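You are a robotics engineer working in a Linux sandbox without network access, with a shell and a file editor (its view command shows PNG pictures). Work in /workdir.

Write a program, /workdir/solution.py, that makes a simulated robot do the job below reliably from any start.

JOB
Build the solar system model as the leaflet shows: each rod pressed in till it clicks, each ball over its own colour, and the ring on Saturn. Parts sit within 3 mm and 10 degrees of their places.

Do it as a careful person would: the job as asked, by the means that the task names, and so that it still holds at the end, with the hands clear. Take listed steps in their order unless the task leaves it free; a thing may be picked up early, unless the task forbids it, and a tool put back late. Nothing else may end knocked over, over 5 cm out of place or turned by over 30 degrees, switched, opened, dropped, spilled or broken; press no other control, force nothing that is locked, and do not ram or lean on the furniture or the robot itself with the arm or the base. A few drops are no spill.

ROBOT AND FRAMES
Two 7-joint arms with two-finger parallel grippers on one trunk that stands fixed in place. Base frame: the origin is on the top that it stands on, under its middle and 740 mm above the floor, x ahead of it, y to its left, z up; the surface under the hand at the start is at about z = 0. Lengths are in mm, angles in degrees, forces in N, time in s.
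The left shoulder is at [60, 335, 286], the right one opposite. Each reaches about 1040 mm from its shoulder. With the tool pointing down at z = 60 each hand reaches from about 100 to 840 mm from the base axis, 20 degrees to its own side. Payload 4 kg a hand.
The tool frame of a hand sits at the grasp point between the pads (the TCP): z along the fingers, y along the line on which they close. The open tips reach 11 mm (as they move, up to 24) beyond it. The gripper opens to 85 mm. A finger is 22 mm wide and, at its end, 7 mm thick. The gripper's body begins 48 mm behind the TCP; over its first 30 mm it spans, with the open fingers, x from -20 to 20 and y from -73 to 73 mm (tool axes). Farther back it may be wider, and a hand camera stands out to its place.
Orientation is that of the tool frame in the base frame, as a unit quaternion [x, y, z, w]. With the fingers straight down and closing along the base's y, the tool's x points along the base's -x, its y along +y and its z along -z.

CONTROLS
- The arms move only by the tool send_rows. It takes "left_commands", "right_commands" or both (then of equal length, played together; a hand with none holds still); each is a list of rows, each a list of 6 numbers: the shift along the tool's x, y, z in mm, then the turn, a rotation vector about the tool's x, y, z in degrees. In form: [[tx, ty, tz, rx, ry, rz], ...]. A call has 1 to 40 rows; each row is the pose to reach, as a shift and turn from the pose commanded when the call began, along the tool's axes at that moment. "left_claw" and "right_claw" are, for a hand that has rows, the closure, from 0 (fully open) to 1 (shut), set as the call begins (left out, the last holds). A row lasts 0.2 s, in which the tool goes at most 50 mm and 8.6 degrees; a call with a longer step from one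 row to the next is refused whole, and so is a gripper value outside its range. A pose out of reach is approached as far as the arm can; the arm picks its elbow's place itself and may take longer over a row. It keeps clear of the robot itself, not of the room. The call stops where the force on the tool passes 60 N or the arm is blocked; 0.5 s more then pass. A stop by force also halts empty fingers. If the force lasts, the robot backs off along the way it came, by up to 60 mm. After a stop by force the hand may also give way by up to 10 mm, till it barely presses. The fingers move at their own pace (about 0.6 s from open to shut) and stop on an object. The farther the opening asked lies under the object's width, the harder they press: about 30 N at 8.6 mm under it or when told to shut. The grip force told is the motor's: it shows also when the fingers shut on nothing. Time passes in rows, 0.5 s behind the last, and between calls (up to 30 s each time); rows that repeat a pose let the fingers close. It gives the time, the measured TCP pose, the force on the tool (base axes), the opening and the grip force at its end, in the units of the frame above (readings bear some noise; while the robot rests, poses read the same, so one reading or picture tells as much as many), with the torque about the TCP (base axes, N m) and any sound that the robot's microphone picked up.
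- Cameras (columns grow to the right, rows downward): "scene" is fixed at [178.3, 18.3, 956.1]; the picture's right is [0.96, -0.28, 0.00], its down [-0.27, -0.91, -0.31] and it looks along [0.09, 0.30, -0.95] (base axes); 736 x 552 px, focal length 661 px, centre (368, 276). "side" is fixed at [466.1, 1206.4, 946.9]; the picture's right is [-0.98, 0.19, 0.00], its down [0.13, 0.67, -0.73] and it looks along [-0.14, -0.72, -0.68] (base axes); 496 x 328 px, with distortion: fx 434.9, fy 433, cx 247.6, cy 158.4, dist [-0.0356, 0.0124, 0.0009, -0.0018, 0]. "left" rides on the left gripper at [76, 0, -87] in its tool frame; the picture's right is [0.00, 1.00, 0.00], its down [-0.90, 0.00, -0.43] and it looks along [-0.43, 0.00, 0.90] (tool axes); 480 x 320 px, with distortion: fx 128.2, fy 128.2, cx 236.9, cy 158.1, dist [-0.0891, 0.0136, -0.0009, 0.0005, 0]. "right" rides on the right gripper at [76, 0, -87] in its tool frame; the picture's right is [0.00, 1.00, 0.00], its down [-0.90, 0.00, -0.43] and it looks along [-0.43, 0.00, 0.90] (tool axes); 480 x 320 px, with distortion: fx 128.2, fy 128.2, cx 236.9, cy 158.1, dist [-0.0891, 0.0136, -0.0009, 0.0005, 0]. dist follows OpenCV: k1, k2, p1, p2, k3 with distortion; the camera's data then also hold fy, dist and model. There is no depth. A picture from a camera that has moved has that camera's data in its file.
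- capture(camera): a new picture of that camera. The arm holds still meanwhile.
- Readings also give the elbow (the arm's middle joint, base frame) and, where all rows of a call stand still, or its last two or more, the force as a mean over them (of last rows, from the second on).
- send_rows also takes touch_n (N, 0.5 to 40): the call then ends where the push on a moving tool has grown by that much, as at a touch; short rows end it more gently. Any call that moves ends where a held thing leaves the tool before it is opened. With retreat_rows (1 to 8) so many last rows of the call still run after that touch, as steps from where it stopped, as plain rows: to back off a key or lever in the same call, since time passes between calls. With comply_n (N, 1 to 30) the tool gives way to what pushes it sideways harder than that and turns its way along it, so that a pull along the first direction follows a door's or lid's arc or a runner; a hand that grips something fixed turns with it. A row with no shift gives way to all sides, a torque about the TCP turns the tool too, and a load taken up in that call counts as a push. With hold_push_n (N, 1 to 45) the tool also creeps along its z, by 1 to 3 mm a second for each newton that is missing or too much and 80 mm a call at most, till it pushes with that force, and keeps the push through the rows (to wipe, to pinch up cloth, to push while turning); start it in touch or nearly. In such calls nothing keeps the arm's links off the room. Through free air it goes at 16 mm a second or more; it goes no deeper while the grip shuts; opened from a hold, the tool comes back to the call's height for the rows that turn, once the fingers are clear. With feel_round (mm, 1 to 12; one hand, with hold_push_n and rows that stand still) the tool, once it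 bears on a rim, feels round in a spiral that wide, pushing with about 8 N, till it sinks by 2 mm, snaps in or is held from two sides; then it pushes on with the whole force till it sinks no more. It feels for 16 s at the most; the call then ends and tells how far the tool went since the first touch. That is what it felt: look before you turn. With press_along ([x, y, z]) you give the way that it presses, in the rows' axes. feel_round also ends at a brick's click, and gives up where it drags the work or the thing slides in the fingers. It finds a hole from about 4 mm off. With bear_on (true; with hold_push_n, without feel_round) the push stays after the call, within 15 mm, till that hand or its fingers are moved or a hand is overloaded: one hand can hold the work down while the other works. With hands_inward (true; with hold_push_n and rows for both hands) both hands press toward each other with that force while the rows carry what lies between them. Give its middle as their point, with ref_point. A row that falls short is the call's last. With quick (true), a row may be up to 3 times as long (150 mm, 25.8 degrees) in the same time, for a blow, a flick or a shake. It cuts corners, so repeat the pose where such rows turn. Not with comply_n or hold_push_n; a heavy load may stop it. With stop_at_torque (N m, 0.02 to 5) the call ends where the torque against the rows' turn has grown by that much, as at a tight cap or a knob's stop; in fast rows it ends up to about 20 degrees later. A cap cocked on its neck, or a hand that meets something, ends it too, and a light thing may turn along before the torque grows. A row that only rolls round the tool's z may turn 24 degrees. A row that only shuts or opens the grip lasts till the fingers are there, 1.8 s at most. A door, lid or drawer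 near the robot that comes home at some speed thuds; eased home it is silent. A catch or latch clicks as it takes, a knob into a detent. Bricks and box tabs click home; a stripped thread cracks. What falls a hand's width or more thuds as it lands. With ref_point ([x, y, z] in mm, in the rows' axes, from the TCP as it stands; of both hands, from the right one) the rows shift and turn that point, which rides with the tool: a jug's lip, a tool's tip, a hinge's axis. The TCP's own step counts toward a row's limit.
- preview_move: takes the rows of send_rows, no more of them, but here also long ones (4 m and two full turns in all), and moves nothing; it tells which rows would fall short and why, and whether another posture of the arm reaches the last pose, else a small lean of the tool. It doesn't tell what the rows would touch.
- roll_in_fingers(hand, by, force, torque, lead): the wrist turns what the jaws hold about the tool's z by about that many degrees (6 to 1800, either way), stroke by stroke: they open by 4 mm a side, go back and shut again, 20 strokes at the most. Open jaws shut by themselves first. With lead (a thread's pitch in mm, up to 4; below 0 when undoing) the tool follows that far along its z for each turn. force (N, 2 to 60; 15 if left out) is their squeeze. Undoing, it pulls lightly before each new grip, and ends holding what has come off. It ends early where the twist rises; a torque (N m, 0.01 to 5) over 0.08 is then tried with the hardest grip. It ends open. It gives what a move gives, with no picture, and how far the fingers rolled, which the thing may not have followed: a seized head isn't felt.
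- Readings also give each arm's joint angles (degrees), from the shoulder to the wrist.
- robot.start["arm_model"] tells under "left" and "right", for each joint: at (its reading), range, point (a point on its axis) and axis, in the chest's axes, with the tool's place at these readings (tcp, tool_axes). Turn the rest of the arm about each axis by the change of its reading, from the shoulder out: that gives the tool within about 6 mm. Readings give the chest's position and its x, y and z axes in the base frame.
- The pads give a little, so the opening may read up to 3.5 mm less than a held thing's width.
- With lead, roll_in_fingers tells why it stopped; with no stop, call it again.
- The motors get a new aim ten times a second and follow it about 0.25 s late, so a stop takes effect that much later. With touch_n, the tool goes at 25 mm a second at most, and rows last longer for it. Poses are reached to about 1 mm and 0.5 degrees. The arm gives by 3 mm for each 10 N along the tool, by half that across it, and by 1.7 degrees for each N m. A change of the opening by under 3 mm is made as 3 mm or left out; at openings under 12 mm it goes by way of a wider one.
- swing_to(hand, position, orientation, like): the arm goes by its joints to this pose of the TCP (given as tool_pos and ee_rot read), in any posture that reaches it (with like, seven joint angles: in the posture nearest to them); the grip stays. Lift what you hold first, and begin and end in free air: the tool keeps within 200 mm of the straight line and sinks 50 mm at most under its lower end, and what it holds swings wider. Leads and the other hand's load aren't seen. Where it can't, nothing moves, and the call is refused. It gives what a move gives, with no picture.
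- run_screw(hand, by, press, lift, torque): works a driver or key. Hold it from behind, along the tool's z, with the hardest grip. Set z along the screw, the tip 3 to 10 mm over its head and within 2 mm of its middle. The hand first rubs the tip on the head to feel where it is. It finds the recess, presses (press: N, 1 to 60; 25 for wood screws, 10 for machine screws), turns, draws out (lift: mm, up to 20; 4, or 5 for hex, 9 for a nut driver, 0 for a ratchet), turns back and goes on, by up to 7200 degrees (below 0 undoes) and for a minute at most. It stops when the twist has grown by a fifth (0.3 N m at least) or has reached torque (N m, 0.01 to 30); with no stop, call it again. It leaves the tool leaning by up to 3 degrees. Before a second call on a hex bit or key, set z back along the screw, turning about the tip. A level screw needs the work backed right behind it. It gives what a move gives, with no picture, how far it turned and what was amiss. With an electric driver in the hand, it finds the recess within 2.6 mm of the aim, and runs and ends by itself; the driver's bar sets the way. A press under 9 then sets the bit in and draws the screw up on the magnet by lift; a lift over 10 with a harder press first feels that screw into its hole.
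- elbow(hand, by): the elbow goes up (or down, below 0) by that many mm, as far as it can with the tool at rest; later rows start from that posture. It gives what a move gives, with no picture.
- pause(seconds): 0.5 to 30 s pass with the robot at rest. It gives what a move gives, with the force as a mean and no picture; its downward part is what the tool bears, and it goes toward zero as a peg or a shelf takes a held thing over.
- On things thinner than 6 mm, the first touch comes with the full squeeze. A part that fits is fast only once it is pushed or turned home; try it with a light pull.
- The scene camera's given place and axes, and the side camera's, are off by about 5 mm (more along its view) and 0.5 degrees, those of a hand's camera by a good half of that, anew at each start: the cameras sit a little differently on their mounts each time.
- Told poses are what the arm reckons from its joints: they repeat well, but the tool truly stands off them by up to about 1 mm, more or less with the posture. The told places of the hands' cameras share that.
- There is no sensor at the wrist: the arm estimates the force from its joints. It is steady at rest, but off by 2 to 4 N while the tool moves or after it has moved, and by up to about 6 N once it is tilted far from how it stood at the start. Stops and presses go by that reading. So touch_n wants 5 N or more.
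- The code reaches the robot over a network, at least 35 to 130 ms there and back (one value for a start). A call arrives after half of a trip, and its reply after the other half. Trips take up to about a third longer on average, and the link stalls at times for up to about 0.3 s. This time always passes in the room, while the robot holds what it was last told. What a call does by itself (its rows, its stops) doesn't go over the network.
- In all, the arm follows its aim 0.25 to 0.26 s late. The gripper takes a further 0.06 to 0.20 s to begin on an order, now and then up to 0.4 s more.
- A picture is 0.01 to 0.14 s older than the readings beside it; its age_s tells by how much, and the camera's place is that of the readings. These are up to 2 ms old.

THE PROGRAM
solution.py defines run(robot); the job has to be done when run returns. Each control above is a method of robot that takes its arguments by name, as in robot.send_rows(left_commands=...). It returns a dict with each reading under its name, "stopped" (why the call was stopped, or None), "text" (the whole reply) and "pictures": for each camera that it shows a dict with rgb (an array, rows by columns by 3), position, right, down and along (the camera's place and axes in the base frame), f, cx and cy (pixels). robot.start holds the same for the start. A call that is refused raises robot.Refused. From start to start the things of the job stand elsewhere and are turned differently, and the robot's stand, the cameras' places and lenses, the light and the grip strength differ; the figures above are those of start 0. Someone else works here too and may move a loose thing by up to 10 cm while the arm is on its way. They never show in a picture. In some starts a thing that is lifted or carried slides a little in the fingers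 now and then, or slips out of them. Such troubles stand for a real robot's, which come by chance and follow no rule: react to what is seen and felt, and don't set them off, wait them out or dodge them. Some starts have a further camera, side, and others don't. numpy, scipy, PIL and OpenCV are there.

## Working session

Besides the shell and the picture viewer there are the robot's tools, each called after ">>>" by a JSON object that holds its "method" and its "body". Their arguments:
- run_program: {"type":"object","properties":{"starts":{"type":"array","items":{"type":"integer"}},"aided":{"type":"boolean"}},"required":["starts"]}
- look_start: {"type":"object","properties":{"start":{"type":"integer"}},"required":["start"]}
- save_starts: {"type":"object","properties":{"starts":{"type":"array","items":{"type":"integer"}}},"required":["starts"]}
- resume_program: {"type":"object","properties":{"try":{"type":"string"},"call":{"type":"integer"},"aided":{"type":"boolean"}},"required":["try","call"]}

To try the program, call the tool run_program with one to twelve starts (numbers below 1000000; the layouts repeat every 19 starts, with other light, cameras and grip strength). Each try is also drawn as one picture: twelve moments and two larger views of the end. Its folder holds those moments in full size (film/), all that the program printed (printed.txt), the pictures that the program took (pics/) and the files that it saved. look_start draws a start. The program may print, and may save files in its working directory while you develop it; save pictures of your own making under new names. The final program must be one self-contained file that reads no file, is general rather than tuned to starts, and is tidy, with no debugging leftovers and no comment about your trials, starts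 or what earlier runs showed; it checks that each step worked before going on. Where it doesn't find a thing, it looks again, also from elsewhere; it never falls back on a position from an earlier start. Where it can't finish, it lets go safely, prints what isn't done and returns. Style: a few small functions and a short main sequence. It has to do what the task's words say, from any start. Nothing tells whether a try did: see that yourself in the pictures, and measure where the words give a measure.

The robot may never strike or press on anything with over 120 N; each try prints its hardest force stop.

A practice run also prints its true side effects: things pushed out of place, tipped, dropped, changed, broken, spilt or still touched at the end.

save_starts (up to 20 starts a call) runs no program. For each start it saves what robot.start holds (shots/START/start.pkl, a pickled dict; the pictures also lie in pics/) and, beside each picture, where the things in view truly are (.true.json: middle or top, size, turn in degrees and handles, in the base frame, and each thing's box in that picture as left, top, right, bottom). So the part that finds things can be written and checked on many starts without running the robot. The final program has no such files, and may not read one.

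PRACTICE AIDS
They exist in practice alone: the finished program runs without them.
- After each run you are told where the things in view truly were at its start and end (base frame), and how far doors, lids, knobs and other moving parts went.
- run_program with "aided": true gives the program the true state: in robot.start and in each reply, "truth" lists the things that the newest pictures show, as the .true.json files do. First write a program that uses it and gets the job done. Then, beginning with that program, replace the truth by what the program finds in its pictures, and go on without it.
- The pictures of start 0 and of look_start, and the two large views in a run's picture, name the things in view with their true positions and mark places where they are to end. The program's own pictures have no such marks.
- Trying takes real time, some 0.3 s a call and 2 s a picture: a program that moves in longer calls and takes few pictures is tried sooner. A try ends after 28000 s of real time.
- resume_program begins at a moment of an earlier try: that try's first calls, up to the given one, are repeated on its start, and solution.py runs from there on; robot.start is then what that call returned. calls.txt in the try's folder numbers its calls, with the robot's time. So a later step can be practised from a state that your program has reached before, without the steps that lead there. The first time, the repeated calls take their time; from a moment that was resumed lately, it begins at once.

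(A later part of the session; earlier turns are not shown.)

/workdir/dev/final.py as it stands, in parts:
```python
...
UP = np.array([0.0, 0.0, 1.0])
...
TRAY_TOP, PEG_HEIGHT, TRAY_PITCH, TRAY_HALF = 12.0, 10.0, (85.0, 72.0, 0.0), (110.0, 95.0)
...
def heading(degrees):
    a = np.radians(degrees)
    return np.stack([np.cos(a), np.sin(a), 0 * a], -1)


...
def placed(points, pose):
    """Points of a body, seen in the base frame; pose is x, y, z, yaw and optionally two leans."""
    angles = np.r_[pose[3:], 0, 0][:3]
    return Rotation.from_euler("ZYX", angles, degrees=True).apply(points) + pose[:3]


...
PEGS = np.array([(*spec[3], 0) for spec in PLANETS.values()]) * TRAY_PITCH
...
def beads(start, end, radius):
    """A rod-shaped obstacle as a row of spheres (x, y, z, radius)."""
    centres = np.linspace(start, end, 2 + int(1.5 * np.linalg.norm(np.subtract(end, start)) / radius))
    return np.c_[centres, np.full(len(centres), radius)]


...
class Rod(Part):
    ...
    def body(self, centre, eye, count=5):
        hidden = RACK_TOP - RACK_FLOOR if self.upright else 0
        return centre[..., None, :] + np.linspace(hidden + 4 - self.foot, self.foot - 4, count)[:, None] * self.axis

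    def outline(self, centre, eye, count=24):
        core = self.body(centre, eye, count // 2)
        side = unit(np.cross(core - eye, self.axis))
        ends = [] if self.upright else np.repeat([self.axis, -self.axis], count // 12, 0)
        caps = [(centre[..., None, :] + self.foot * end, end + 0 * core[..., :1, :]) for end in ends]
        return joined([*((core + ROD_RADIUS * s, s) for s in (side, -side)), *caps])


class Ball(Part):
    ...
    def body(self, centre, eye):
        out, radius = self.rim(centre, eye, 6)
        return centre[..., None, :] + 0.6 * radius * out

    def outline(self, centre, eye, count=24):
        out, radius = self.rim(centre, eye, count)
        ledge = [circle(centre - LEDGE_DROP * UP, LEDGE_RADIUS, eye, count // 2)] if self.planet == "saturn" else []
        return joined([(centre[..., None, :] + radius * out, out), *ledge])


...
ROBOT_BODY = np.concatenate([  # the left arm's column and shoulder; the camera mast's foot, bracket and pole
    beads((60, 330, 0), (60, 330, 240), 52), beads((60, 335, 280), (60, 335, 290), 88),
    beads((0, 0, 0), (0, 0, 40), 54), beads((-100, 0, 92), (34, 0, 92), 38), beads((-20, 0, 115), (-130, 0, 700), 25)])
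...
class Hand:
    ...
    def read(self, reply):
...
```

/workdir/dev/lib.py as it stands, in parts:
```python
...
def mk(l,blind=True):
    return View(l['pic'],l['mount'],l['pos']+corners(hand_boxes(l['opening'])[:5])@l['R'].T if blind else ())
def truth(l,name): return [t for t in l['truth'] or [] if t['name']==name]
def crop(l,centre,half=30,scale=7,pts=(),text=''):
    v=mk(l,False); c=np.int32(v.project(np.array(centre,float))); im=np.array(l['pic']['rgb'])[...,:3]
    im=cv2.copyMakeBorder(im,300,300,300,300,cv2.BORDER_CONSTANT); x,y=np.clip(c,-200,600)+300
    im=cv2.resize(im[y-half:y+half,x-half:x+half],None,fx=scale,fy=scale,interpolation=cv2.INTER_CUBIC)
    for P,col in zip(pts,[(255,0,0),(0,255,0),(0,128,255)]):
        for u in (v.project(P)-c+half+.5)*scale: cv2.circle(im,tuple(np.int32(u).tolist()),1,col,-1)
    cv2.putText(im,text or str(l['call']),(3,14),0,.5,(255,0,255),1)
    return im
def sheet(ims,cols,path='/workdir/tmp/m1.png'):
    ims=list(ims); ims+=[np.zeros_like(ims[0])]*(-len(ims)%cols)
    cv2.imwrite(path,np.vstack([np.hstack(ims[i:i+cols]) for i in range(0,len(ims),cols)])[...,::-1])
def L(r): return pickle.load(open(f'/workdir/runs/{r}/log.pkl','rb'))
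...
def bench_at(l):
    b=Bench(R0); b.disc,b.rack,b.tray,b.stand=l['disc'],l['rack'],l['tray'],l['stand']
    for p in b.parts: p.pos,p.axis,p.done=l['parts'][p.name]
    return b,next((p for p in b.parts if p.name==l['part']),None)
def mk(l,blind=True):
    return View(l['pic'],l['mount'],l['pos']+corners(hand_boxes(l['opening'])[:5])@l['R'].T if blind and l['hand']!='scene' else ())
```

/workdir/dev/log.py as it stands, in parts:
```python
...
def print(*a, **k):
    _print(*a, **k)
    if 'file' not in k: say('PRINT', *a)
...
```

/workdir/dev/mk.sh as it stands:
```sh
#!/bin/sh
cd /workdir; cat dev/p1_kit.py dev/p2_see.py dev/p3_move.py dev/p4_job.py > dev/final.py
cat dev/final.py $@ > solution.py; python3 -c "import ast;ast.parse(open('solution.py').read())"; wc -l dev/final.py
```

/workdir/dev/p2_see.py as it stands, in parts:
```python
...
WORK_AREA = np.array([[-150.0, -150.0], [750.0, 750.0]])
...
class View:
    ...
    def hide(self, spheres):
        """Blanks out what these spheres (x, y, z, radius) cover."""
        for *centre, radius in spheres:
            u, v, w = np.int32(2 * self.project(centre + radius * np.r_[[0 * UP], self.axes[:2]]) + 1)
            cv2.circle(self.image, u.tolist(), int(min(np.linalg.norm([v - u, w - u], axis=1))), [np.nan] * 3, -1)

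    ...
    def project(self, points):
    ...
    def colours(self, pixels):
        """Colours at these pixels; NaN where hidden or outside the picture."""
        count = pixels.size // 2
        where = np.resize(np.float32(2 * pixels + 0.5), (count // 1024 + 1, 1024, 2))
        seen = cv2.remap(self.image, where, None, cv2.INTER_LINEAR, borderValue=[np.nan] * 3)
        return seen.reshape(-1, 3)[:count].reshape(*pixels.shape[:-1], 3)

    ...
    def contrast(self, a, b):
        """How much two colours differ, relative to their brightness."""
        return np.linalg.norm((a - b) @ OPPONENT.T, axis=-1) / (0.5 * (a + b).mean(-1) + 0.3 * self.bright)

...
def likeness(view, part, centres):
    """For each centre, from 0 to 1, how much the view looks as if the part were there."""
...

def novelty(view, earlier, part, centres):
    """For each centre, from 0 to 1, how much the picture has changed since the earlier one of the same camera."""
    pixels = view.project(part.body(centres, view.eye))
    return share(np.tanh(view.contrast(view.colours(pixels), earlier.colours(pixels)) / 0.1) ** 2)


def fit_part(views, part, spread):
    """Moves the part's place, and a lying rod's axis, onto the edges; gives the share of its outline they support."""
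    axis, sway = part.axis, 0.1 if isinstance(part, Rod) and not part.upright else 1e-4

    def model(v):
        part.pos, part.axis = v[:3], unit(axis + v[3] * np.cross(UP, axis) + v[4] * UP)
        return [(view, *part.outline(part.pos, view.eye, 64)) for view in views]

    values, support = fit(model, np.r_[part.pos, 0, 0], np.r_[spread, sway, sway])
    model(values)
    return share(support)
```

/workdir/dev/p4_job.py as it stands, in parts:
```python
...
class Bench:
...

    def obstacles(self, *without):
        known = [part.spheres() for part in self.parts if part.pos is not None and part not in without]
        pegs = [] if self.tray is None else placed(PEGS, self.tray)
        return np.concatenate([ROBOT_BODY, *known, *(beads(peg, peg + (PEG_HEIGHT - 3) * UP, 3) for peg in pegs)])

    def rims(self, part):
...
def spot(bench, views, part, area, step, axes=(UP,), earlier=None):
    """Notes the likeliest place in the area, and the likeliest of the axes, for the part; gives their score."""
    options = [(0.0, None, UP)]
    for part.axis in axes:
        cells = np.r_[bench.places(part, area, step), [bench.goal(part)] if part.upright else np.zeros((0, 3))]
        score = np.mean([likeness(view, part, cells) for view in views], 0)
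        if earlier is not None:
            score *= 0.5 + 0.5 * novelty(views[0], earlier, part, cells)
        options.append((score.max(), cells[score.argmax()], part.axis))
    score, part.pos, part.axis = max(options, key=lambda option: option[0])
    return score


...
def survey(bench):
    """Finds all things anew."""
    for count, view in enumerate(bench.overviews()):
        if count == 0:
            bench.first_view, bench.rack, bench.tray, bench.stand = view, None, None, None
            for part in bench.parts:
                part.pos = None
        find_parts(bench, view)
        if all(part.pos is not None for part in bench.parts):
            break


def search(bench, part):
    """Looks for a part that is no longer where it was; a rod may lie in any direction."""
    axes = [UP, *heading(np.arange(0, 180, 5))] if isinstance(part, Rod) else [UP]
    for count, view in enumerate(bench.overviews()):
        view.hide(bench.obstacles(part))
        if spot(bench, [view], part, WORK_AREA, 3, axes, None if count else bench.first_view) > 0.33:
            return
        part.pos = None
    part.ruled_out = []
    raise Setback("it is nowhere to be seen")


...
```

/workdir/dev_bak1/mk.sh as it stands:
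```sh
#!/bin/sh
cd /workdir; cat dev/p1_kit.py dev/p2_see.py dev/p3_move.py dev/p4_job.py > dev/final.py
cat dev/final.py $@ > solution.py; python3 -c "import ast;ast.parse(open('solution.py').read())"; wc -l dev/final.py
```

View /workdir/tmp/m1.png

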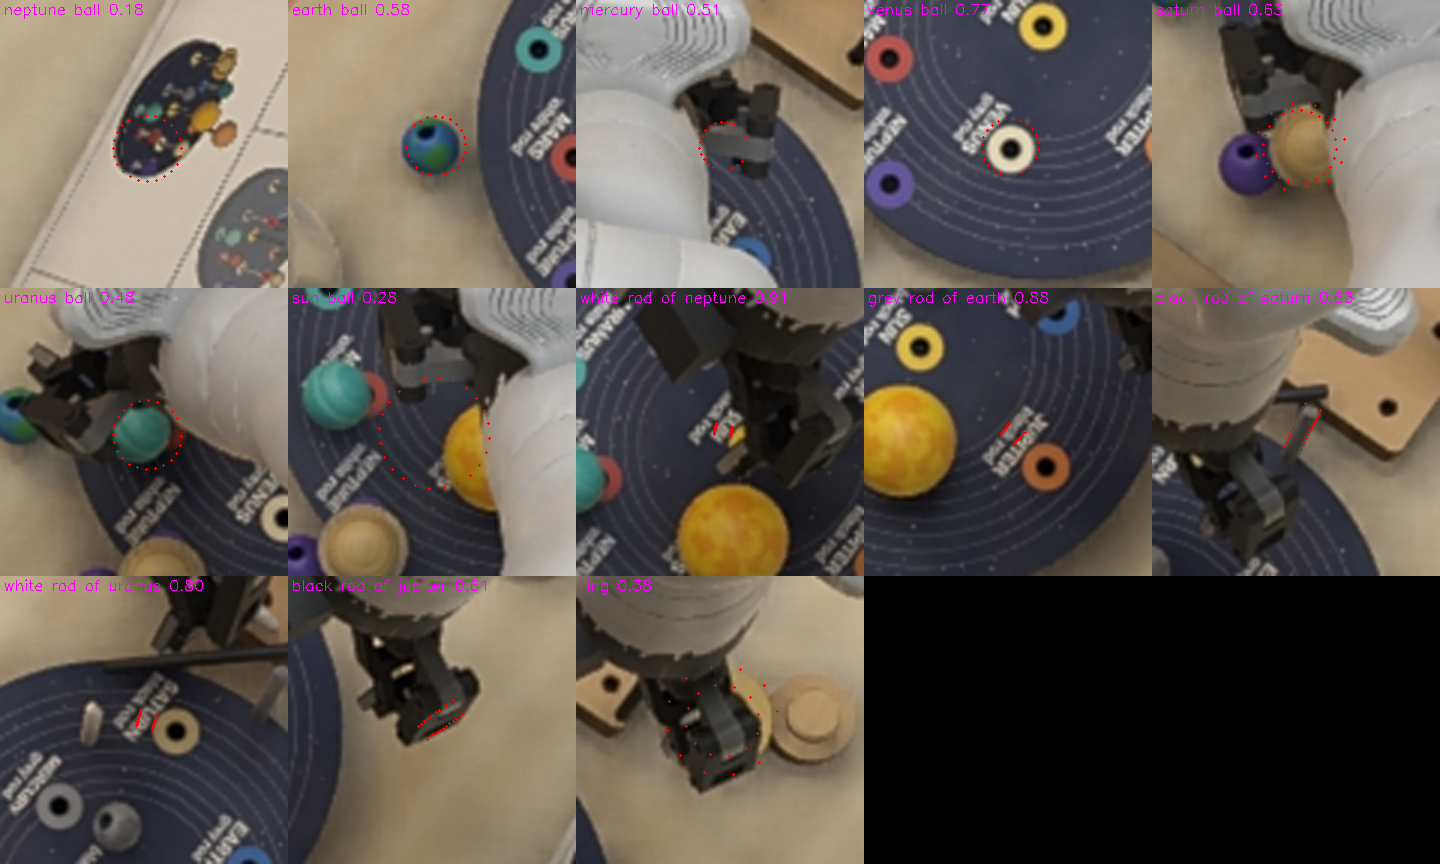

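```bash
cd /workdir && python3 - <<'E'
s=open('dev/p2_see.py').read()
a=s.index('def novelty('); b=s.index('def fit_part(')
s=s[:a]+'''def novelty(view, earlier, points):
    """For each point, from 0 to 1, how much it has changed since the earlier picture of the same camera."""
    pixels = view.project(points)
    return np.nan_to_num(np.tanh(view.contrast(view.colours(pixels), earlier.colours(pixels)) / 0.08) ** 2, nan=1)


'''+s[b:]
open('dev/p2_see.py','w').write(s)
s=open('dev/p4_job.py').read()
s=s.replace('''        score = np.mean([likeness(view, part, cells) for view in views], 0)
        if earlier is not None:
            score *= 0.5 + 0.5 * novelty(views[0], earlier, part, cells)
        options.append((score.max(), cells[score.argmax()], part.axis))
''','''        new = np.ones(len(cells)) if earlier is None else novelty(views[0], earlier, part.body(cells, earlier.eye)).mean(1)
        cells, new = cells[new > 0.3], new[new > 0.3]
        if len(cells):
            score = new * np.mean([likeness(view, part, cells) for view in views], 0)
            options.append((score.max(), cells[score.argmax()], part.axis))
''')
s=s.replace('''        if all(part.pos is not None for part in bench.parts):
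            break
''','''        if all(part.pos is not None for part in bench.parts):
            break
    bench.first_view.hide(bench.obstacles())
''')
open('dev/p4_job.py','w').write(s)
E
cat > tmp/a.py <<'E'
exec(open('dev/lib.py').read())
lg=[l for l in L('017_start6') if l['hand']=='scene']
l=lg[-1]; first=mk(lg[3]); b0,_=bench_at(L('017_start6')[14]); first.hide(b0.obstacles())
b,_=bench_at(l)
for p in b.parts[9:]:
    t=truth(l,'planet ring' if p.name=='ring' else p.name)
    if t: p.pos=np.array(t[0]['centre'],float)
b.rods[0].pos=np.array([315,452,53.]); b.rods[3].pos=np.array([404,450,64.]); b.rods[6].pos=np.array([379,483,28.]); b.rods[6].axis=heading(-4)
ims=[]
for p in [*b.balls,b.ring,*(b.rods[k] for k in (0,1,3,6,7))]:
    keep=p.pos,p.axis; p.pos=None
    v=mk(l); t=time.time(); v.hide(b.obstacles(p))
    axes=[UP, *heading(np.arange(0, 180, 5))] if isinstance(p, Rod) else [UP]
    s=spot(b,[v],p,WORK_AREA,3,axes,first)
    print(l['call'],p.name,round(s,2),p.pos,p.axis.round(2).tolist(),keep[0],f'{time.time()-t:.0f}s',flush=True)
    ims.append(crop(l,p.pos,48,3,[p.outline(p.pos,v.eye)[0]],f'{p.name} {s:.2f}'))
    if keep[0] is not None: p.pos,p.axis=keep
sheet(ims,5)
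E
python3 tmp/a.py
```

```text
304 neptune ball 0.87 [186.  282.   15.4] [0.0, 0.0, 1.0] [186. 280.  16.] 0s
304 uranus ball 0.88 [219.  363.   39.9] [0.0, 0.0, 1.0] [220. 361.  41.] 0s
304 mars ball 0.86 [ 81.  237.   23.5] [0.0, 0.0, 1.0] [ 81. 235.  24.] 0s
304 earth ball 0.58 [159.  381.   13.7] [0.0, 0.0, 1.0] [161. 380.  14.] 0s
304 venus ball 0.41 [396.  480.   12.6] [0.0, 0.0, 1.0] [-6. 59. 13.] 0s
304 mercury ball 0.75 [321.  402.   34.4] [0.0, 0.0, 1.0] [321. 402.  35.] 0s
304 saturn ball 0.8 [219. 285.  41.] [0.0, 0.0, 1.0] [220. 283.  42.] 0s
304 jupiter ball 0.7 [117.   39.   34.2] [0.0, 0.0, 1.0] [115.  37.  35.] 0s
304 sun ball 0.92 [294.  315.   50.3] [0.0, 0.0, 1.0] [293. 317.  51.] 0s
304 ring 0.84 [513.  441.    2.5] [0.0, 0.0, 1.0] [513. 441.  10.] 0s
304 white rod of neptune 0.83 [402. 516.  28.] [-0.64, 0.77, 0.0] [315. 452.  53.] 8s
304 white rod of uranus 0.83 [402. 516.  28.] [-0.64, 0.77, 0.0] None 8s
304 grey rod of earth 0.72 [408. 453.  40.] [0.0, 0.0, 1.0] [404. 450.  64.] 8s
304 black rod of saturn 0.75 [378. 480.  28.] [-1.0, 0.09, 0.0] [379. 483.  28.] 8s
304 black rod of jupiter 0.67 [465. 450.  57.] [0.0, 0.0, 1.0] None 8s
```

View /workdir/tmp/m1.png

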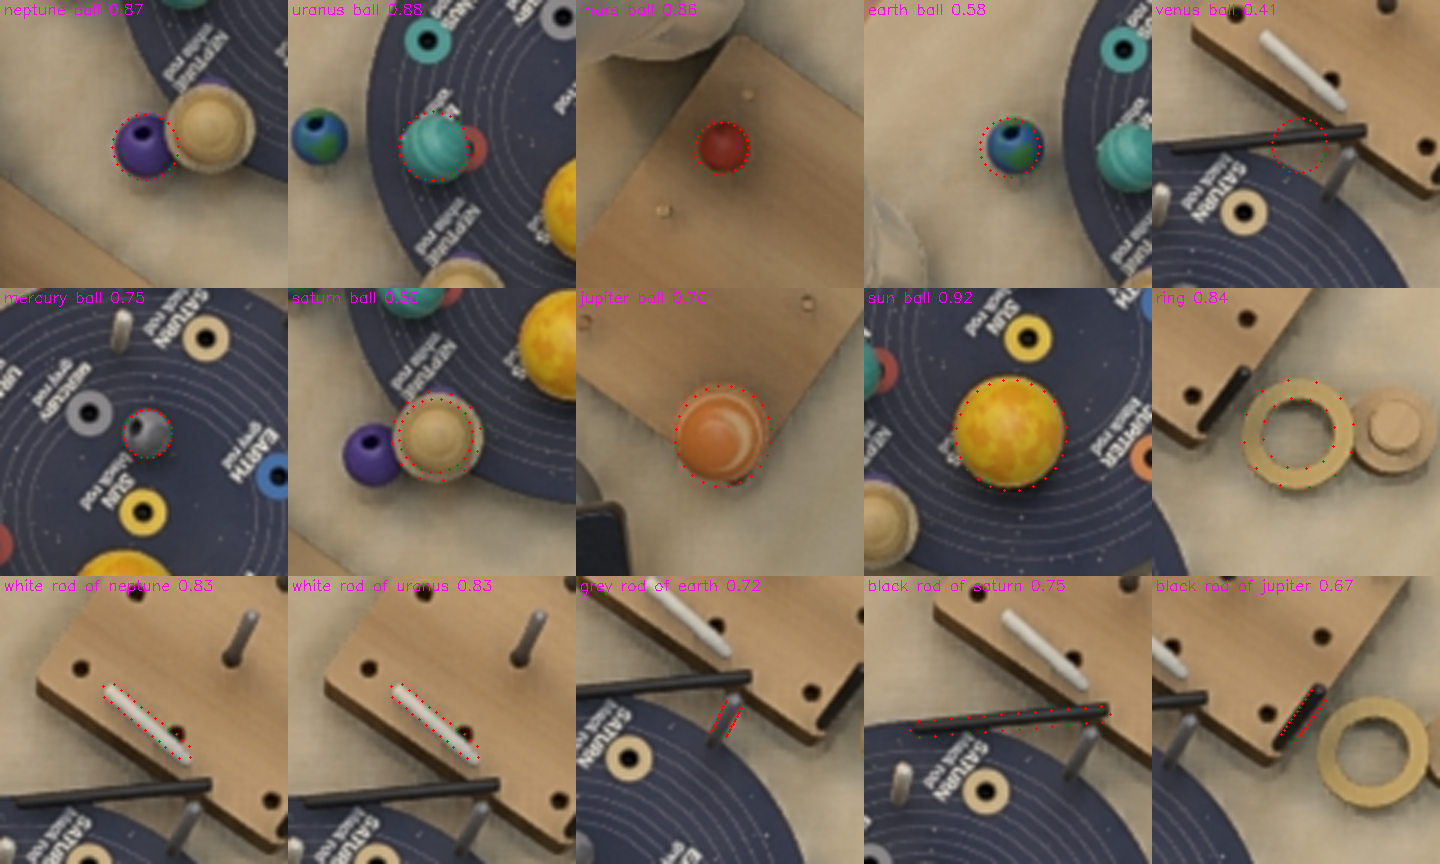

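```bash
cd /workdir && python3 - <<'E'
s=open('dev/p4_job.py').read()
s=s.replace('''    def obstacles(self, *without):
        known = [part.spheres() for part in self.parts if part.pos is not None and part not in without]
        pegs = [] if self.tray is None else placed(PEGS, self.tray)
        return np.concatenate([ROBOT_BODY, *known, *(beads(peg, peg + (PEG_HEIGHT - 3) * UP, 3) for peg in pegs)])
''','''    def known(self, *without):
        """The parts whose places are known, as spheres."""
        spheres = [part.spheres() for part in self.parts if part.pos is not None and part not in without]
        return np.concatenate([np.zeros((0, 4)), *spheres])

    def obstacles(self, *without):
        pegs = [] if self.tray is None else placed(PEGS, self.tray)
        pegs = [beads(peg, peg + (PEG_HEIGHT - 3) * UP, 3) for peg in pegs]
        return np.concatenate([ROBOT_BODY, self.known(*without), *pegs])
''')
s=s.replace("bench.first_view.hide(bench.obstacles())","bench.first_view.hide(bench.known())").replace("view.hide(bench.obstacles(part))","view.hide(bench.known(part))")
open('dev/p4_job.py','w').write(s)
E
sh dev/mk.sh dev/log.py
```

```text
1026 dev/final.py
```

>>> {"method": "run_program", "body": {"starts": [4,7,8], "aided": true}}

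```text
start 4: the program ran to its end; ended at 995 s after 588 calls; force stops 0; side effects: ss jupiter is still touched; picture: runs/018_start4/film.png
truly, at the start (base frame, mm): orbit disc middle [342.0, 324.0, 12.0], turned -130.0 degrees; sun ball middle [217.0, 139.0, 39.0], turned -135.0 degrees; mercury ball middle [132.0, 124.0, 23.0], turned -135.0 degrees; venus ball middle [8.0, 167.0, 25.0], turned -111.0 degrees; earth ball middle [166.0, 88.0, 26.0], turned -135.0 degrees; mars ball middle [115.0, 236.0, 24.0], turned -144.0 degrees; jupiter ball middle [115.0, 37.0, 35.0], turned -135.0 degrees; saturn ball middle [55.0, 98.0, 30.0], turned -135.0 degrees; uranus ball middle [157.0, 199.0, 28.0], turned -135.0 degrees; neptune ball middle [46.0, 209.0, 28.0], turned -135.0 degrees; planet ring middle [562.0, 435.0, 17.0], turned 135.0 degrees; long rod middle [460.0, 467.0, 57.0], turned 135.0 degrees; medium rod middle [417.0, 509.0, 46.0], turned 135.0 degrees; medium rod middle [453.0, 544.0, 46.0], turned 135.0 degrees; medium rod middle [488.0, 580.0, 46.0], turned 135.0 degrees; short rod middle [375.0, 552.0, 35.0], turned 135.0 degrees
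truly, at the end (base frame, mm): orbit disc middle [342.0, 324.0, 12.0], turned -130.0 degrees; sun ball middle [217.0, 139.0, 39.0], turned -135.0 degrees; mercury ball middle [314.0, 375.0, 87.0], turned 157.0 degrees; venus ball middle [326.0, 261.0, 86.0], turned 124.0 degrees; earth ball middle [411.0, 343.0, 86.0], turned -83.0 degrees; mars ball middle [264.0, 307.0, 64.0], turned 178.0 degrees; jupiter ball middle [406.0, 269.0, 178.0], turned 154.0 degrees; saturn ball middle [374.0, 414.0, 109.0], turned 75.0 degrees; uranus ball middle [245.0, 362.0, 64.0], turned 165.0 degrees; neptune ball middle [264.0, 243.0, 64.0], turned 98.0 degrees; planet ring middle [562.0, 435.0, 17.0], turned 135.0 degrees; long rod middle [374.0, 414.0, 60.0], turned 135.0 degrees; medium rod middle [411.0, 343.0, 49.0], turned 134.0 degrees; medium rod middle [325.0, 261.0, 49.0], turned 120.0 degrees; medium rod middle [314.0, 375.0, 49.0], turned 142.0 degrees; short rod middle [265.0, 242.0, 38.0], turned 112.0 degrees
saturn ball: the right arm cannot swing there (it found no way there; nothing moved)
jupiter ball: it slipped out of the fingers
jupiter ball: it does not go in
Traceback (most recent call last):
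  File "solution.py", line 1102, in run
    try: _run(Spy(robot))
         ~~~~^^^^^^^^^^^^
  File "solution.py", line 1022, in run
    if not insist(bench, part.name, install, part):
           ~~~~~~^^^^^^^^^^^^^^^^^^^^^^^^^^^^^^^^^
  File "solution.py", line 1010, in insist
    let_go(bench)
    ~~~~~~^^^^^^^
  File "solution.py", line 1068, in g
    r = f(*a, **k); after(r, *a, **k); return r
  File "solution.py", line 981, in let_go
    put_down(bench, hand)
    ~~~~~~~~^^^^^^^^^^^^^
  File "solution.py", line 1068, in g
    r = f(*a, **k); after(r, *a, **k); return r
  File "solution.py", line 964, in put_down
    spots = spots[[not bench.floor(grid(around(spot, 45), 0, 15)).any() for spot in spots]]
                       ~~~~~~~~~~~^^^^^^^^^^^^^^^^^^^^^^^^^^^^^^^
  File "solution.py", line 624, in floor
    height[(np.abs(placed(points - pose[:3], [0, 0, 0, -pose[3]])[..., :2]) < half).all(-1)] = top
                   ~~~~~~^^^^^^^^^^^^^^^^^^^^^^^^^^^^^^^^^^^^^^^^
  File "solution.py", line 58, in placed
    return Rotation.from_euler("ZYX", angles, degrees=True).apply(points) + pose[:3]
           ~~~~~~~~~~~~~~~~~~~~~~~~~~~~~~~~~~~~~~~~~~~~~~~~~~~~~~^^^^^^^^
  File "scipy/spatial/transform/_rotation.pyx", line 2580, in scipy.spatial.transform._rotation.Rotation.apply
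ValueError: Expected input of shape (3,) or (P, 3), got (7, 7, 3).

end 874 s real, cpu 54

start 7: the program ran to its end; ended at 1016 s after 597 calls; force stops 0; side effects: none; picture: runs/018_start7/film.png
truly, at the start (base frame, mm): orbit disc middle [332.0, 364.0, 12.0], turned -129.0 degrees; sun ball middle [217.0, 139.0, 39.0], turned -135.0 degrees; mercury ball middle [112.0, 125.0, 23.0], turned -108.0 degrees; venus ball middle [4.0, 182.0, 25.0], turned -141.0 degrees; earth ball middle [166.0, 88.0, 26.0], turned -135.0 degrees; mars ball middle [116.0, 226.0, 24.0], turned -138.0 degrees; jupiter ball middle [115.0, 37.0, 35.0], turned -135.0 degrees; saturn ball middle [55.0, 98.0, 30.0], turned -135.0 degrees; uranus ball middle [157.0, 199.0, 28.0], turned -135.0 degrees; neptune ball middle [46.0, 209.0, 28.0], turned -135.0 degrees; planet ring middle [562.0, 435.0, 17.0], turned 135.0 degrees; long rod middle [460.0, 467.0, 57.0], turned 135.0 degrees; medium rod middle [417.0, 509.0, 46.0], turned 135.0 degrees; medium rod middle [453.0, 544.0, 46.0], turned 135.0 degrees; medium rod middle [488.0, 580.0, 46.0], turned 135.0 degrees; short rod middle [375.0, 552.0, 35.0], turned 135.0 degrees
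truly, at the end (base frame, mm): orbit disc middle [332.0, 364.0, 12.0], turned -129.0 degrees; sun ball middle [332.0, 365.0, 118.0], turned 157.0 degrees; mercury ball middle [304.0, 415.0, 87.0], turned -146.0 degrees; venus ball middle [316.0, 301.0, 86.0], turned -20.0 degrees; earth ball middle [401.0, 384.0, 86.0], turned 83.0 degrees; mars ball middle [254.0, 347.0, 64.0], turned 177.0 degrees; jupiter ball middle [396.0, 304.0, 114.0], turned 105.0 degrees; saturn ball middle [363.0, 455.0, 108.0], turned 75.0 degrees; uranus ball middle [236.0, 402.0, 64.0], turned 143.0 degrees; neptune ball middle [255.0, 283.0, 64.0], turned -3.0 degrees; planet ring middle [364.0, 455.0, 108.0], turned 150.0 degrees; long rod middle [364.0, 455.0, 60.0], turned 142.0 degrees; medium rod middle [401.0, 384.0, 49.0], turned 142.0 degrees; medium rod middle [316.0, 301.0, 49.0], turned -52.0 degrees; medium rod middle [304.0, 415.0, 49.0], turned 66.0 degrees; long rod middle [396.0, 304.0, 60.0], turned 105.0 degrees
jupiter ball: it does not seem to sit right
sun ball: it does not seem to sit right
The model is built.
end 838 s real, cpu 61

start 8: the program ran to its end; ended at 1048 s after 608 calls; force stops 0; side effects: none; picture: runs/018_start8/film.png
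truly, at the start (base frame, mm): orbit disc middle [322.0, 338.0, 12.0], turned -137.0 degrees; sun ball middle [217.0, 139.0, 39.0], turned -135.0 degrees; mercury ball middle [121.0, 147.0, 23.0], turned -146.0 degrees; venus ball middle [18.0, 162.0, 25.0], turned -130.0 degrees; earth ball middle [166.0, 88.0, 26.0], turned -135.0 degrees; mars ball middle [105.0, 247.0, 24.0], turned -143.0 degrees; jupiter ball middle [115.0, 37.0, 35.0], turned -135.0 degrees; saturn ball middle [55.0, 98.0, 30.0], turned -135.0 degrees; uranus ball middle [157.0, 199.0, 28.0], turned -135.0 degrees; neptune ball middle [46.0, 209.0, 28.0], turned -135.0 degrees; planet ring middle [562.0, 435.0, 17.0], turned 135.0 degrees; long rod middle [460.0, 467.0, 57.0], turned 135.0 degrees; medium rod middle [417.0, 509.0, 46.0], turned 135.0 degrees; medium rod middle [453.0, 544.0, 46.0], turned 135.0 degrees; medium rod middle [488.0, 580.0, 46.0], turned 135.0 degrees; short rod middle [375.0, 552.0, 35.0], turned 135.0 degrees
truly, at the end (base frame, mm): orbit disc middle [322.0, 339.0, 12.0], turned -137.0 degrees; sun ball middle [322.0, 339.0, 118.0], turned 150.0 degrees; mercury ball middle [302.0, 393.0, 87.0], turned 128.0 degrees; venus ball middle [299.0, 279.0, 86.0], turned 133.0 degrees; earth ball middle [394.0, 349.0, 86.0], turned 75.0 degrees; mars ball middle [243.0, 331.0, 64.0], turned -158.0 degrees; jupiter ball middle [378.0, 271.0, 114.0], turned 120.0 degrees; saturn ball middle [366.0, 424.0, 108.0], turned 76.0 degrees; uranus ball middle [231.0, 389.0, 64.0], turned 158.0 degrees; neptune ball middle [236.0, 267.0, 64.0], turned -8.0 degrees; planet ring middle [366.0, 424.0, 108.0], turned 136.0 degrees; long rod middle [366.0, 424.0, 60.0],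 turned 135.0 degrees; medium rod middle [394.0, 349.0, 49.0], turned 135.0 degrees; medium rod middle [298.0, 278.0, 49.0], turned 37.0 degrees; medium rod middle [301.0, 393.0, 49.0], turned 66.0 degrees; short rod middle [236.0, 268.0, 38.0], turned 38.0 degrees
jupiter ball: it does not seem to sit right
sun ball: it does not seem to sit right
The model is built.
end 874 s real, cpu 59
```

```bash
cd /workdir; cut -c1-250 runs/018_start4/trace.txt | grep -v '^ \|^Trace\|^Value' | grep -v 'disc\|seat\|heard: snap' 
```

```text
[14 60] calib [2.6, 3.09, 3.16, 0.41, -0.07, -0.43] [341.2 324.   24.  230.2] 0.77 5
[25 96] calib [1.97, -0.19, 2.2, -0.04, -0.39, -0.34] [342.  323.8  24.  230.5] 0.27 5
[28 103] ready [ 2.4  0.2 -0.1] {'bla': None, 'nep': [-1.0, 0.0], 'ura': [-1.0, -2.0], 'mar': [-1.0, -1.0], 'ear': [-2.0, 1.0], 'ven': [-0.0, -1.0], 'mer': [-1.0, -0.0], 'sat': [-2.0, 0.0], 'jup': [-2.0, -0.0], 'sun': [-2.0, -0.0], 'rin': [-0.0, 0.0]
[28 103] == white rod of neptune
[38 128]    fit 3v score 0.51 sup 0.82 [374.5 551.8  35. ]  moved [-0.7  0.2 -0. ] true (array([0.5, 0.2, 0. ]), 0)
[44 137]    took left [375.7 551.8  91.1   0.   -7. ] open 7.9 hold [ 2.4  0.  25.9] -7.1
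[49 148]    hops (0.1,-0.2)1.0
[57 158]    press [337.5  -5. ] 13.7/0 0.9/5 0.5/10 -0.7/13 11.9/-0
[57 158] == white rod of uranus
[67 170]    fit 3v score 0.83 sup 0.84 [408.3 589.1  35. ]  moved [-0.7  0.7  0. ] true None
[73 180]    took left [409.  591.6  91.9  75.  -14. ] open 7.9 hold [ 4.1 -0.  26.9] -14.1
[87 201]    hops (0.7,0.1)13.2 (0.1,0.0)13.6 (1.3,0.4)12.8 (1.2,0.7)1.2
[96 213]    press [  7.5 -15. ] 14.0/-0 0.1/4 -0.3/10 -0.4/16 -1.8/23 11.2/1
[96 213] == white rod of mars
[106 225]    fit 3v score 0.83 sup 0.80 [444.9 622.8  35. ]  moved [0.5 0.5 0. ] true None
[112 235]    took left [445.9 625.2  91.9  67.5 -14. ] open 7.9 hold [ 3.9  0.  26.6] -14.0
[118 247]    hops (-0.0,-0.0)1.5
[127 259]    press [352.5 -10. ] 13.7/2 0.4/4 0.0/9 -0.1/14 -0.9/20 11.6/0
[127 259] == grey rod of earth
[138 271]    fit 3v score 0.81 sup 0.95 [417.4 509.1  46. ]  moved [-0.2 -0.1 -0. ] true (array([-0.4, -0.1,  0. ]), 0)
[145 281]    took left [417.4 509.1 100.6   0.    0. ] open 7.9 hold [-0.4  0.  24.5] -0.0
[151 292]    hops (0.3,-0.2)1.8
[159 303]    press [0. 0.] 13.9/-1 0.9/4 0.6/8 -0.6/10 12.6/-0
[159 303] == grey rod of venus
[170 315]    fit 3v score 0.78 sup 0.98 [452.6 544.8  46. ]  moved [-0.4  0.3 -0. ] true (array([ 0.4, -0.8,  0. ]), 0)
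[177 326]    took left [452.6 544.8 100.6   0.    0. ] open 7.9 hold [-0.2  0.  24.6] -0.2
[183 338]    hops (0.3,-0.1)1.2
[192 350]    press [345.   0.] 14.2/0 1.0/4 0.7/9 0.3/14 -0.8/19 11.6/1
[192 350] == grey rod of mercury
[204 364]    fit 3v score 0.83 sup 0.95 [487.6 580.   46. ]  moved [ 0.8  0.1 -0. ] true (array([0.4, 0. , 0. ]), 0)
[210 378]    took left [488.2 580.  100.7   0.   -7. ] open 7.9 hold [ 2.3 -0.  24.3] -6.8
[216 389]    hops (0.2,0.5)1.0
[226 403]    press [7.5 0. ] 13.9/0 0.8/5 0.6/9 0.3/14 0.1/21 -0.7/23 11.9/1
[226 403] == black rod of saturn
[238 416]    fit 3v score 0.73 sup 0.94 [459.9 466.8  57. ]  moved [-0.2  0.1 -0. ] true (array([0.1, 0.2, 0. ]), 0)
[245 427]    took left [459.9 466.8 115.6  15.    0. ] open 7.9 hold [ 0.4  0.  28.4] 0.0
[253 439]    hops (0.4,0.3)13.0 (0.0,0.3)1.1
[261 450]    press [15.  0.] 14.3/0 0.8/5 0.5/10 -0.7/13 11.8/-1
[261 450] == black rod of jupiter
[273 463]    fit 3v score 0.76 sup 0.97 [495.2 502.2  57. ]  moved [-0.3  0.2 -0. ] true None
[280 474]    took left [495.2 502.2 115.6  22.5   0. ] open 7.9 hold [-0.   0.  28.8] 0.1
[284 482]    hops (0.2,-0.1)1.9
[293 495]    press [345.   0.] 14.2/2 0.6/4 0.4/9 0.2/12 -0.7/17 12.3/-0
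[293 495] == black rod of sun
[305 507]    fit 3v score 0.77 sup 0.98 [530.4 537.4  57. ]  moved [-0.3 -0.  -0. ] true None
[312 518]    took left [530.4 537.4 115.6  22.5   0. ] open 7.9 hold [-0.   0.  28.6] 0.0
[318 529]    hops (0.3,-0.0)1.1
[327 541]    press [0. 0.] 13.7/-0 0.8/4 0.5/8 0.2/11 -0.9/16 11.7/0
[327 541] == neptune ball
[339 561]    fit 3v score 0.93 sup 1.00 [ 46.5 208.9  27.6]  moved [-1.4 -0.2  0.2] true (array([-0.5,  0.1,  0.4]), 0)
[345 570]    took right [ 49.6 207.1  68.7 150.   35. ] open 32.0 hold [-3.5  0.  10.9] 34.9
[349 586]    fit 1v score 0.93 sup 0.94 [264.1 241.6 122. ]  moved [ 0.7 -0.7 -0.1] true (array([-0.1,  0.4,  1. ]), 1)
[351 594]    hops (0.3,0.1)-0.1
[354 597]    fit 1v score 0.93 sup 0.91 [264.7 242.5  63.5]  moved [-0.3  0.3 -0.5] true (array([-0.7,  0.5,  0.5]), 0)
[354 597] == uranus ball
[367 620]    fit 3v score 0.97 sup 1.00 [157.3 199.7  28. ]  moved [-0.1 -0.2  0.1] true (array([-0.3, -0.7, -0. ]), 0)
[374 630]    took right [159.8 198.3  68.9 150.   30. ] open 33.1 hold [-3.7  0.  11.2] 30.0
[378 637]    fit 1v score 0.97 sup 0.91 [245.8 361.6 123. ]  moved [0.4 0.  0.1] true (array([-0.8,  0.4,  1. ]), 1)
[380 644]    hops (0.1,0.3)-0.8n
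[383 648]    fit 1v score 0.97 sup 0.92 [245.4 362.1  64.5]  moved [-0.1 -0.   0.5] true (array([-0.4, -0.1, -0.5]), 0)
[383 648] == mars ball
[396 665]    fit 3v score 0.94 sup 1.00 [115.4 236.3  23.8]  moved [0.  0.3 0.3] true (array([-0.4, -0.3,  0.2]), 0)
[402 674]    took right [120.5 232.3  69.1 142.5  35. ] open 25.6 hold [-3.5  0.  16.3] 35.1
[405 678]    fit 1v score 0.94 sup 0.97 [264.9 305.5 118.5]  moved [ 0.4 -1.5  0. ] true (array([0.1, 0.5, 2.5]), 1)
[407 685]    hops (0.3,0.3)-2.0n
[410 688]    fit 1v score 0.94 sup 1.00 [263.9 306.6  64.1]  moved [0.1 0.5 0.1] true (array([ 0.1,  0.4, -0.1]), 0)
[410 688] == earth ball
[420 707]    fit 3v score 0.82 sup 1.00 [166.4  88.6  26. ]  moved [-0.2  1.2  0.3] true (array([-0.4, -0.6, -0. ]), 0)
[426 716]    took right [164.1  88.3  69.1   7.5  18. ] open 29.2 hold [-1.6  0.  13.5] 18.0
[430 724]    fit 1v score 0.82 sup 0.75 [411.7 342.1 142.1]  moved [ 0.4 -0.3 -0.2] true (array([-0.7, -0.1,  0.9]), 0)
[432 731]    hops (0.3,0.4)-0.2n
[435 735]    fit 1v score 0.82 sup 0.86 [411.4 343.3  85.9]  moved [ 0.   0.3 -0.1] true (array([-0.4, -0.3,  0.1]), 0)
[435 735] == venus ball
[442 748]    fit 2v score 0.81 sup 1.00 [  7.8 167.5  24.6]  moved [ 0.3  0.3 -0. ] true (array([ 0.2, -0.5,  0.4]), 1)
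[447 757]    took right [ 11.8 168.6  69.4 195.   25. ] open 27.2 hold [-1.9 -0.  15. ] 24.9
[449 764]    fit 1v score 0.81 sup 0.95 [325.3 258.2 142.3]  moved [-0.7 -2.3  0.4] true (array([-0.3,  0.8,  2.7]), 0)
[451 771]    hops (0.1,0.1)-2.9n
[454 774]    fit 1v score 0.81 sup 0.94 [325.9 260.9  85.7]  moved [ 0.3  0.2 -0.3] true (array([0.1, 0.1, 0.3]), 0)
[454 774] == mercury ball
[463 789]    fit 3v score 0.84 sup 0.99 [131.8 124.4  22.3]  moved [-0.2  0.9 -0.1] true (array([ 0.2, -0.4,  0.7]), 0)
[469 798]    took right [138.1 122.7  69.6 165.   30. ] open 23.6 hold [-3.1 -0.  18.8] 30.2
[473 805]    fit 1v score 0.84 sup 0.77 [314.6 374.  139.2]  moved [-0.  -0.2  0.4] true (array([ 0.4, -0. ,  0.8]), 0)
[475 811]    hops (0.4,0.7)-0.4n
[478 815]    fit 1v score 0.84 sup 1.00 [315.  375.1  85.8]  moved [ 0.5  0.5 -0.2] true (array([-1. , -0.1,  1.2]), 0)
[478 815] == saturn ball
[479 817] PRINT saturn ball: the right arm cannot swing there (it found no way there; nothing moved)
[482 824] == saturn ball
[489 837]    fit 3v score 0.62 sup 0.79 [55.4 97.8 28.8]  moved [-0.2 -0.3 -0.2] true (array([-0.4,  0.2,  1.2]), 0)
[495 847]    took right [ 56.5  98.6  67.9 217.5  25. ] open 43.2 hold [-2.6 -0.   8.9] 25.0
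[497 855]    fit 1v score 0.62 sup 0.59 [373.9 413.8 169.4]  moved [-0.  -0.2  1.1] true (array([ 0.1,  1.2, -0.4]), 0)
[499 863]    hops (-0.4,-0.1)-0.2n
[502 866]    fit 1v score 0.62 sup 0.79 [374.3 414.4 109.5]  moved [0.  0.2 1.5] true (array([-0.3, -0.4, -0.5]), 0)
[502 866] == jupiter ball
[513 882]    fit 3v score 0.80 sup 0.97 [115.8  37.9  34.1]  moved [ 0.1 -0.1 -0.1] true (array([-0.8, -0.9,  0.9]), 0)
[519 892]    took right [117.   37.9  72.3 180.   30. ] open 45.2 hold [-3.3  0.   7.7] 30.0
[521 897]    ! heard: thud | stopped (right hand): the held thing left the tool; the commanded pose is now the measured one
[521 897] PRINT jupiter ball: it slipped out of the fingers
[524 906] == jupiter ball
[526 906]    search 0.84 [189.   -6.   22.2] [0.0, 0.0, 1.0] (array([ 0. , -1. ,  0.8]), 139)
[534 921]    fit 2v score 0.81 sup 0.97 [188.6  -7.   22.2]  moved [-0.9 -0.   0. ] true (array([0.4, 0. , 0.8]), 139)
[541 932]    took right [187.8  -6.5  60.3 330.   25. ] open 45.2 hold [-2.9 -0.   7.9] 25.1
[545 942]    fit 1v score 0.81 sup 0.88 [406.4 263.1 173.3]  moved [ 0.1 -0.5  0.1] true (array([-0.4,  0.9,  0.7]), 139)
[586 993]    hops (0.5,0.3)25.0 (-1.3,-0.6)25.0 (1.2,-2.1)25.0 (-1.3,2.4)24.8 (2.9,0.8)24.7 (1.2,3.0)24.7 (-1.3,-3.6)25.1 (-3.9,0.5)25.0 (4.0,-1.8)25.4 (-3.9,-2.0)25.1 (0.3,0.4)25.1 (1.6,-4.4)25.1 (-3.4,3.9)24.8 (-0.4,6.0)24.0
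[586 993] PRINT jupiter ball: it does not go in
[587 995] PRINT Traceback (most recent call last):

[587 995] PRINT end 874 s real, cpu 54
```

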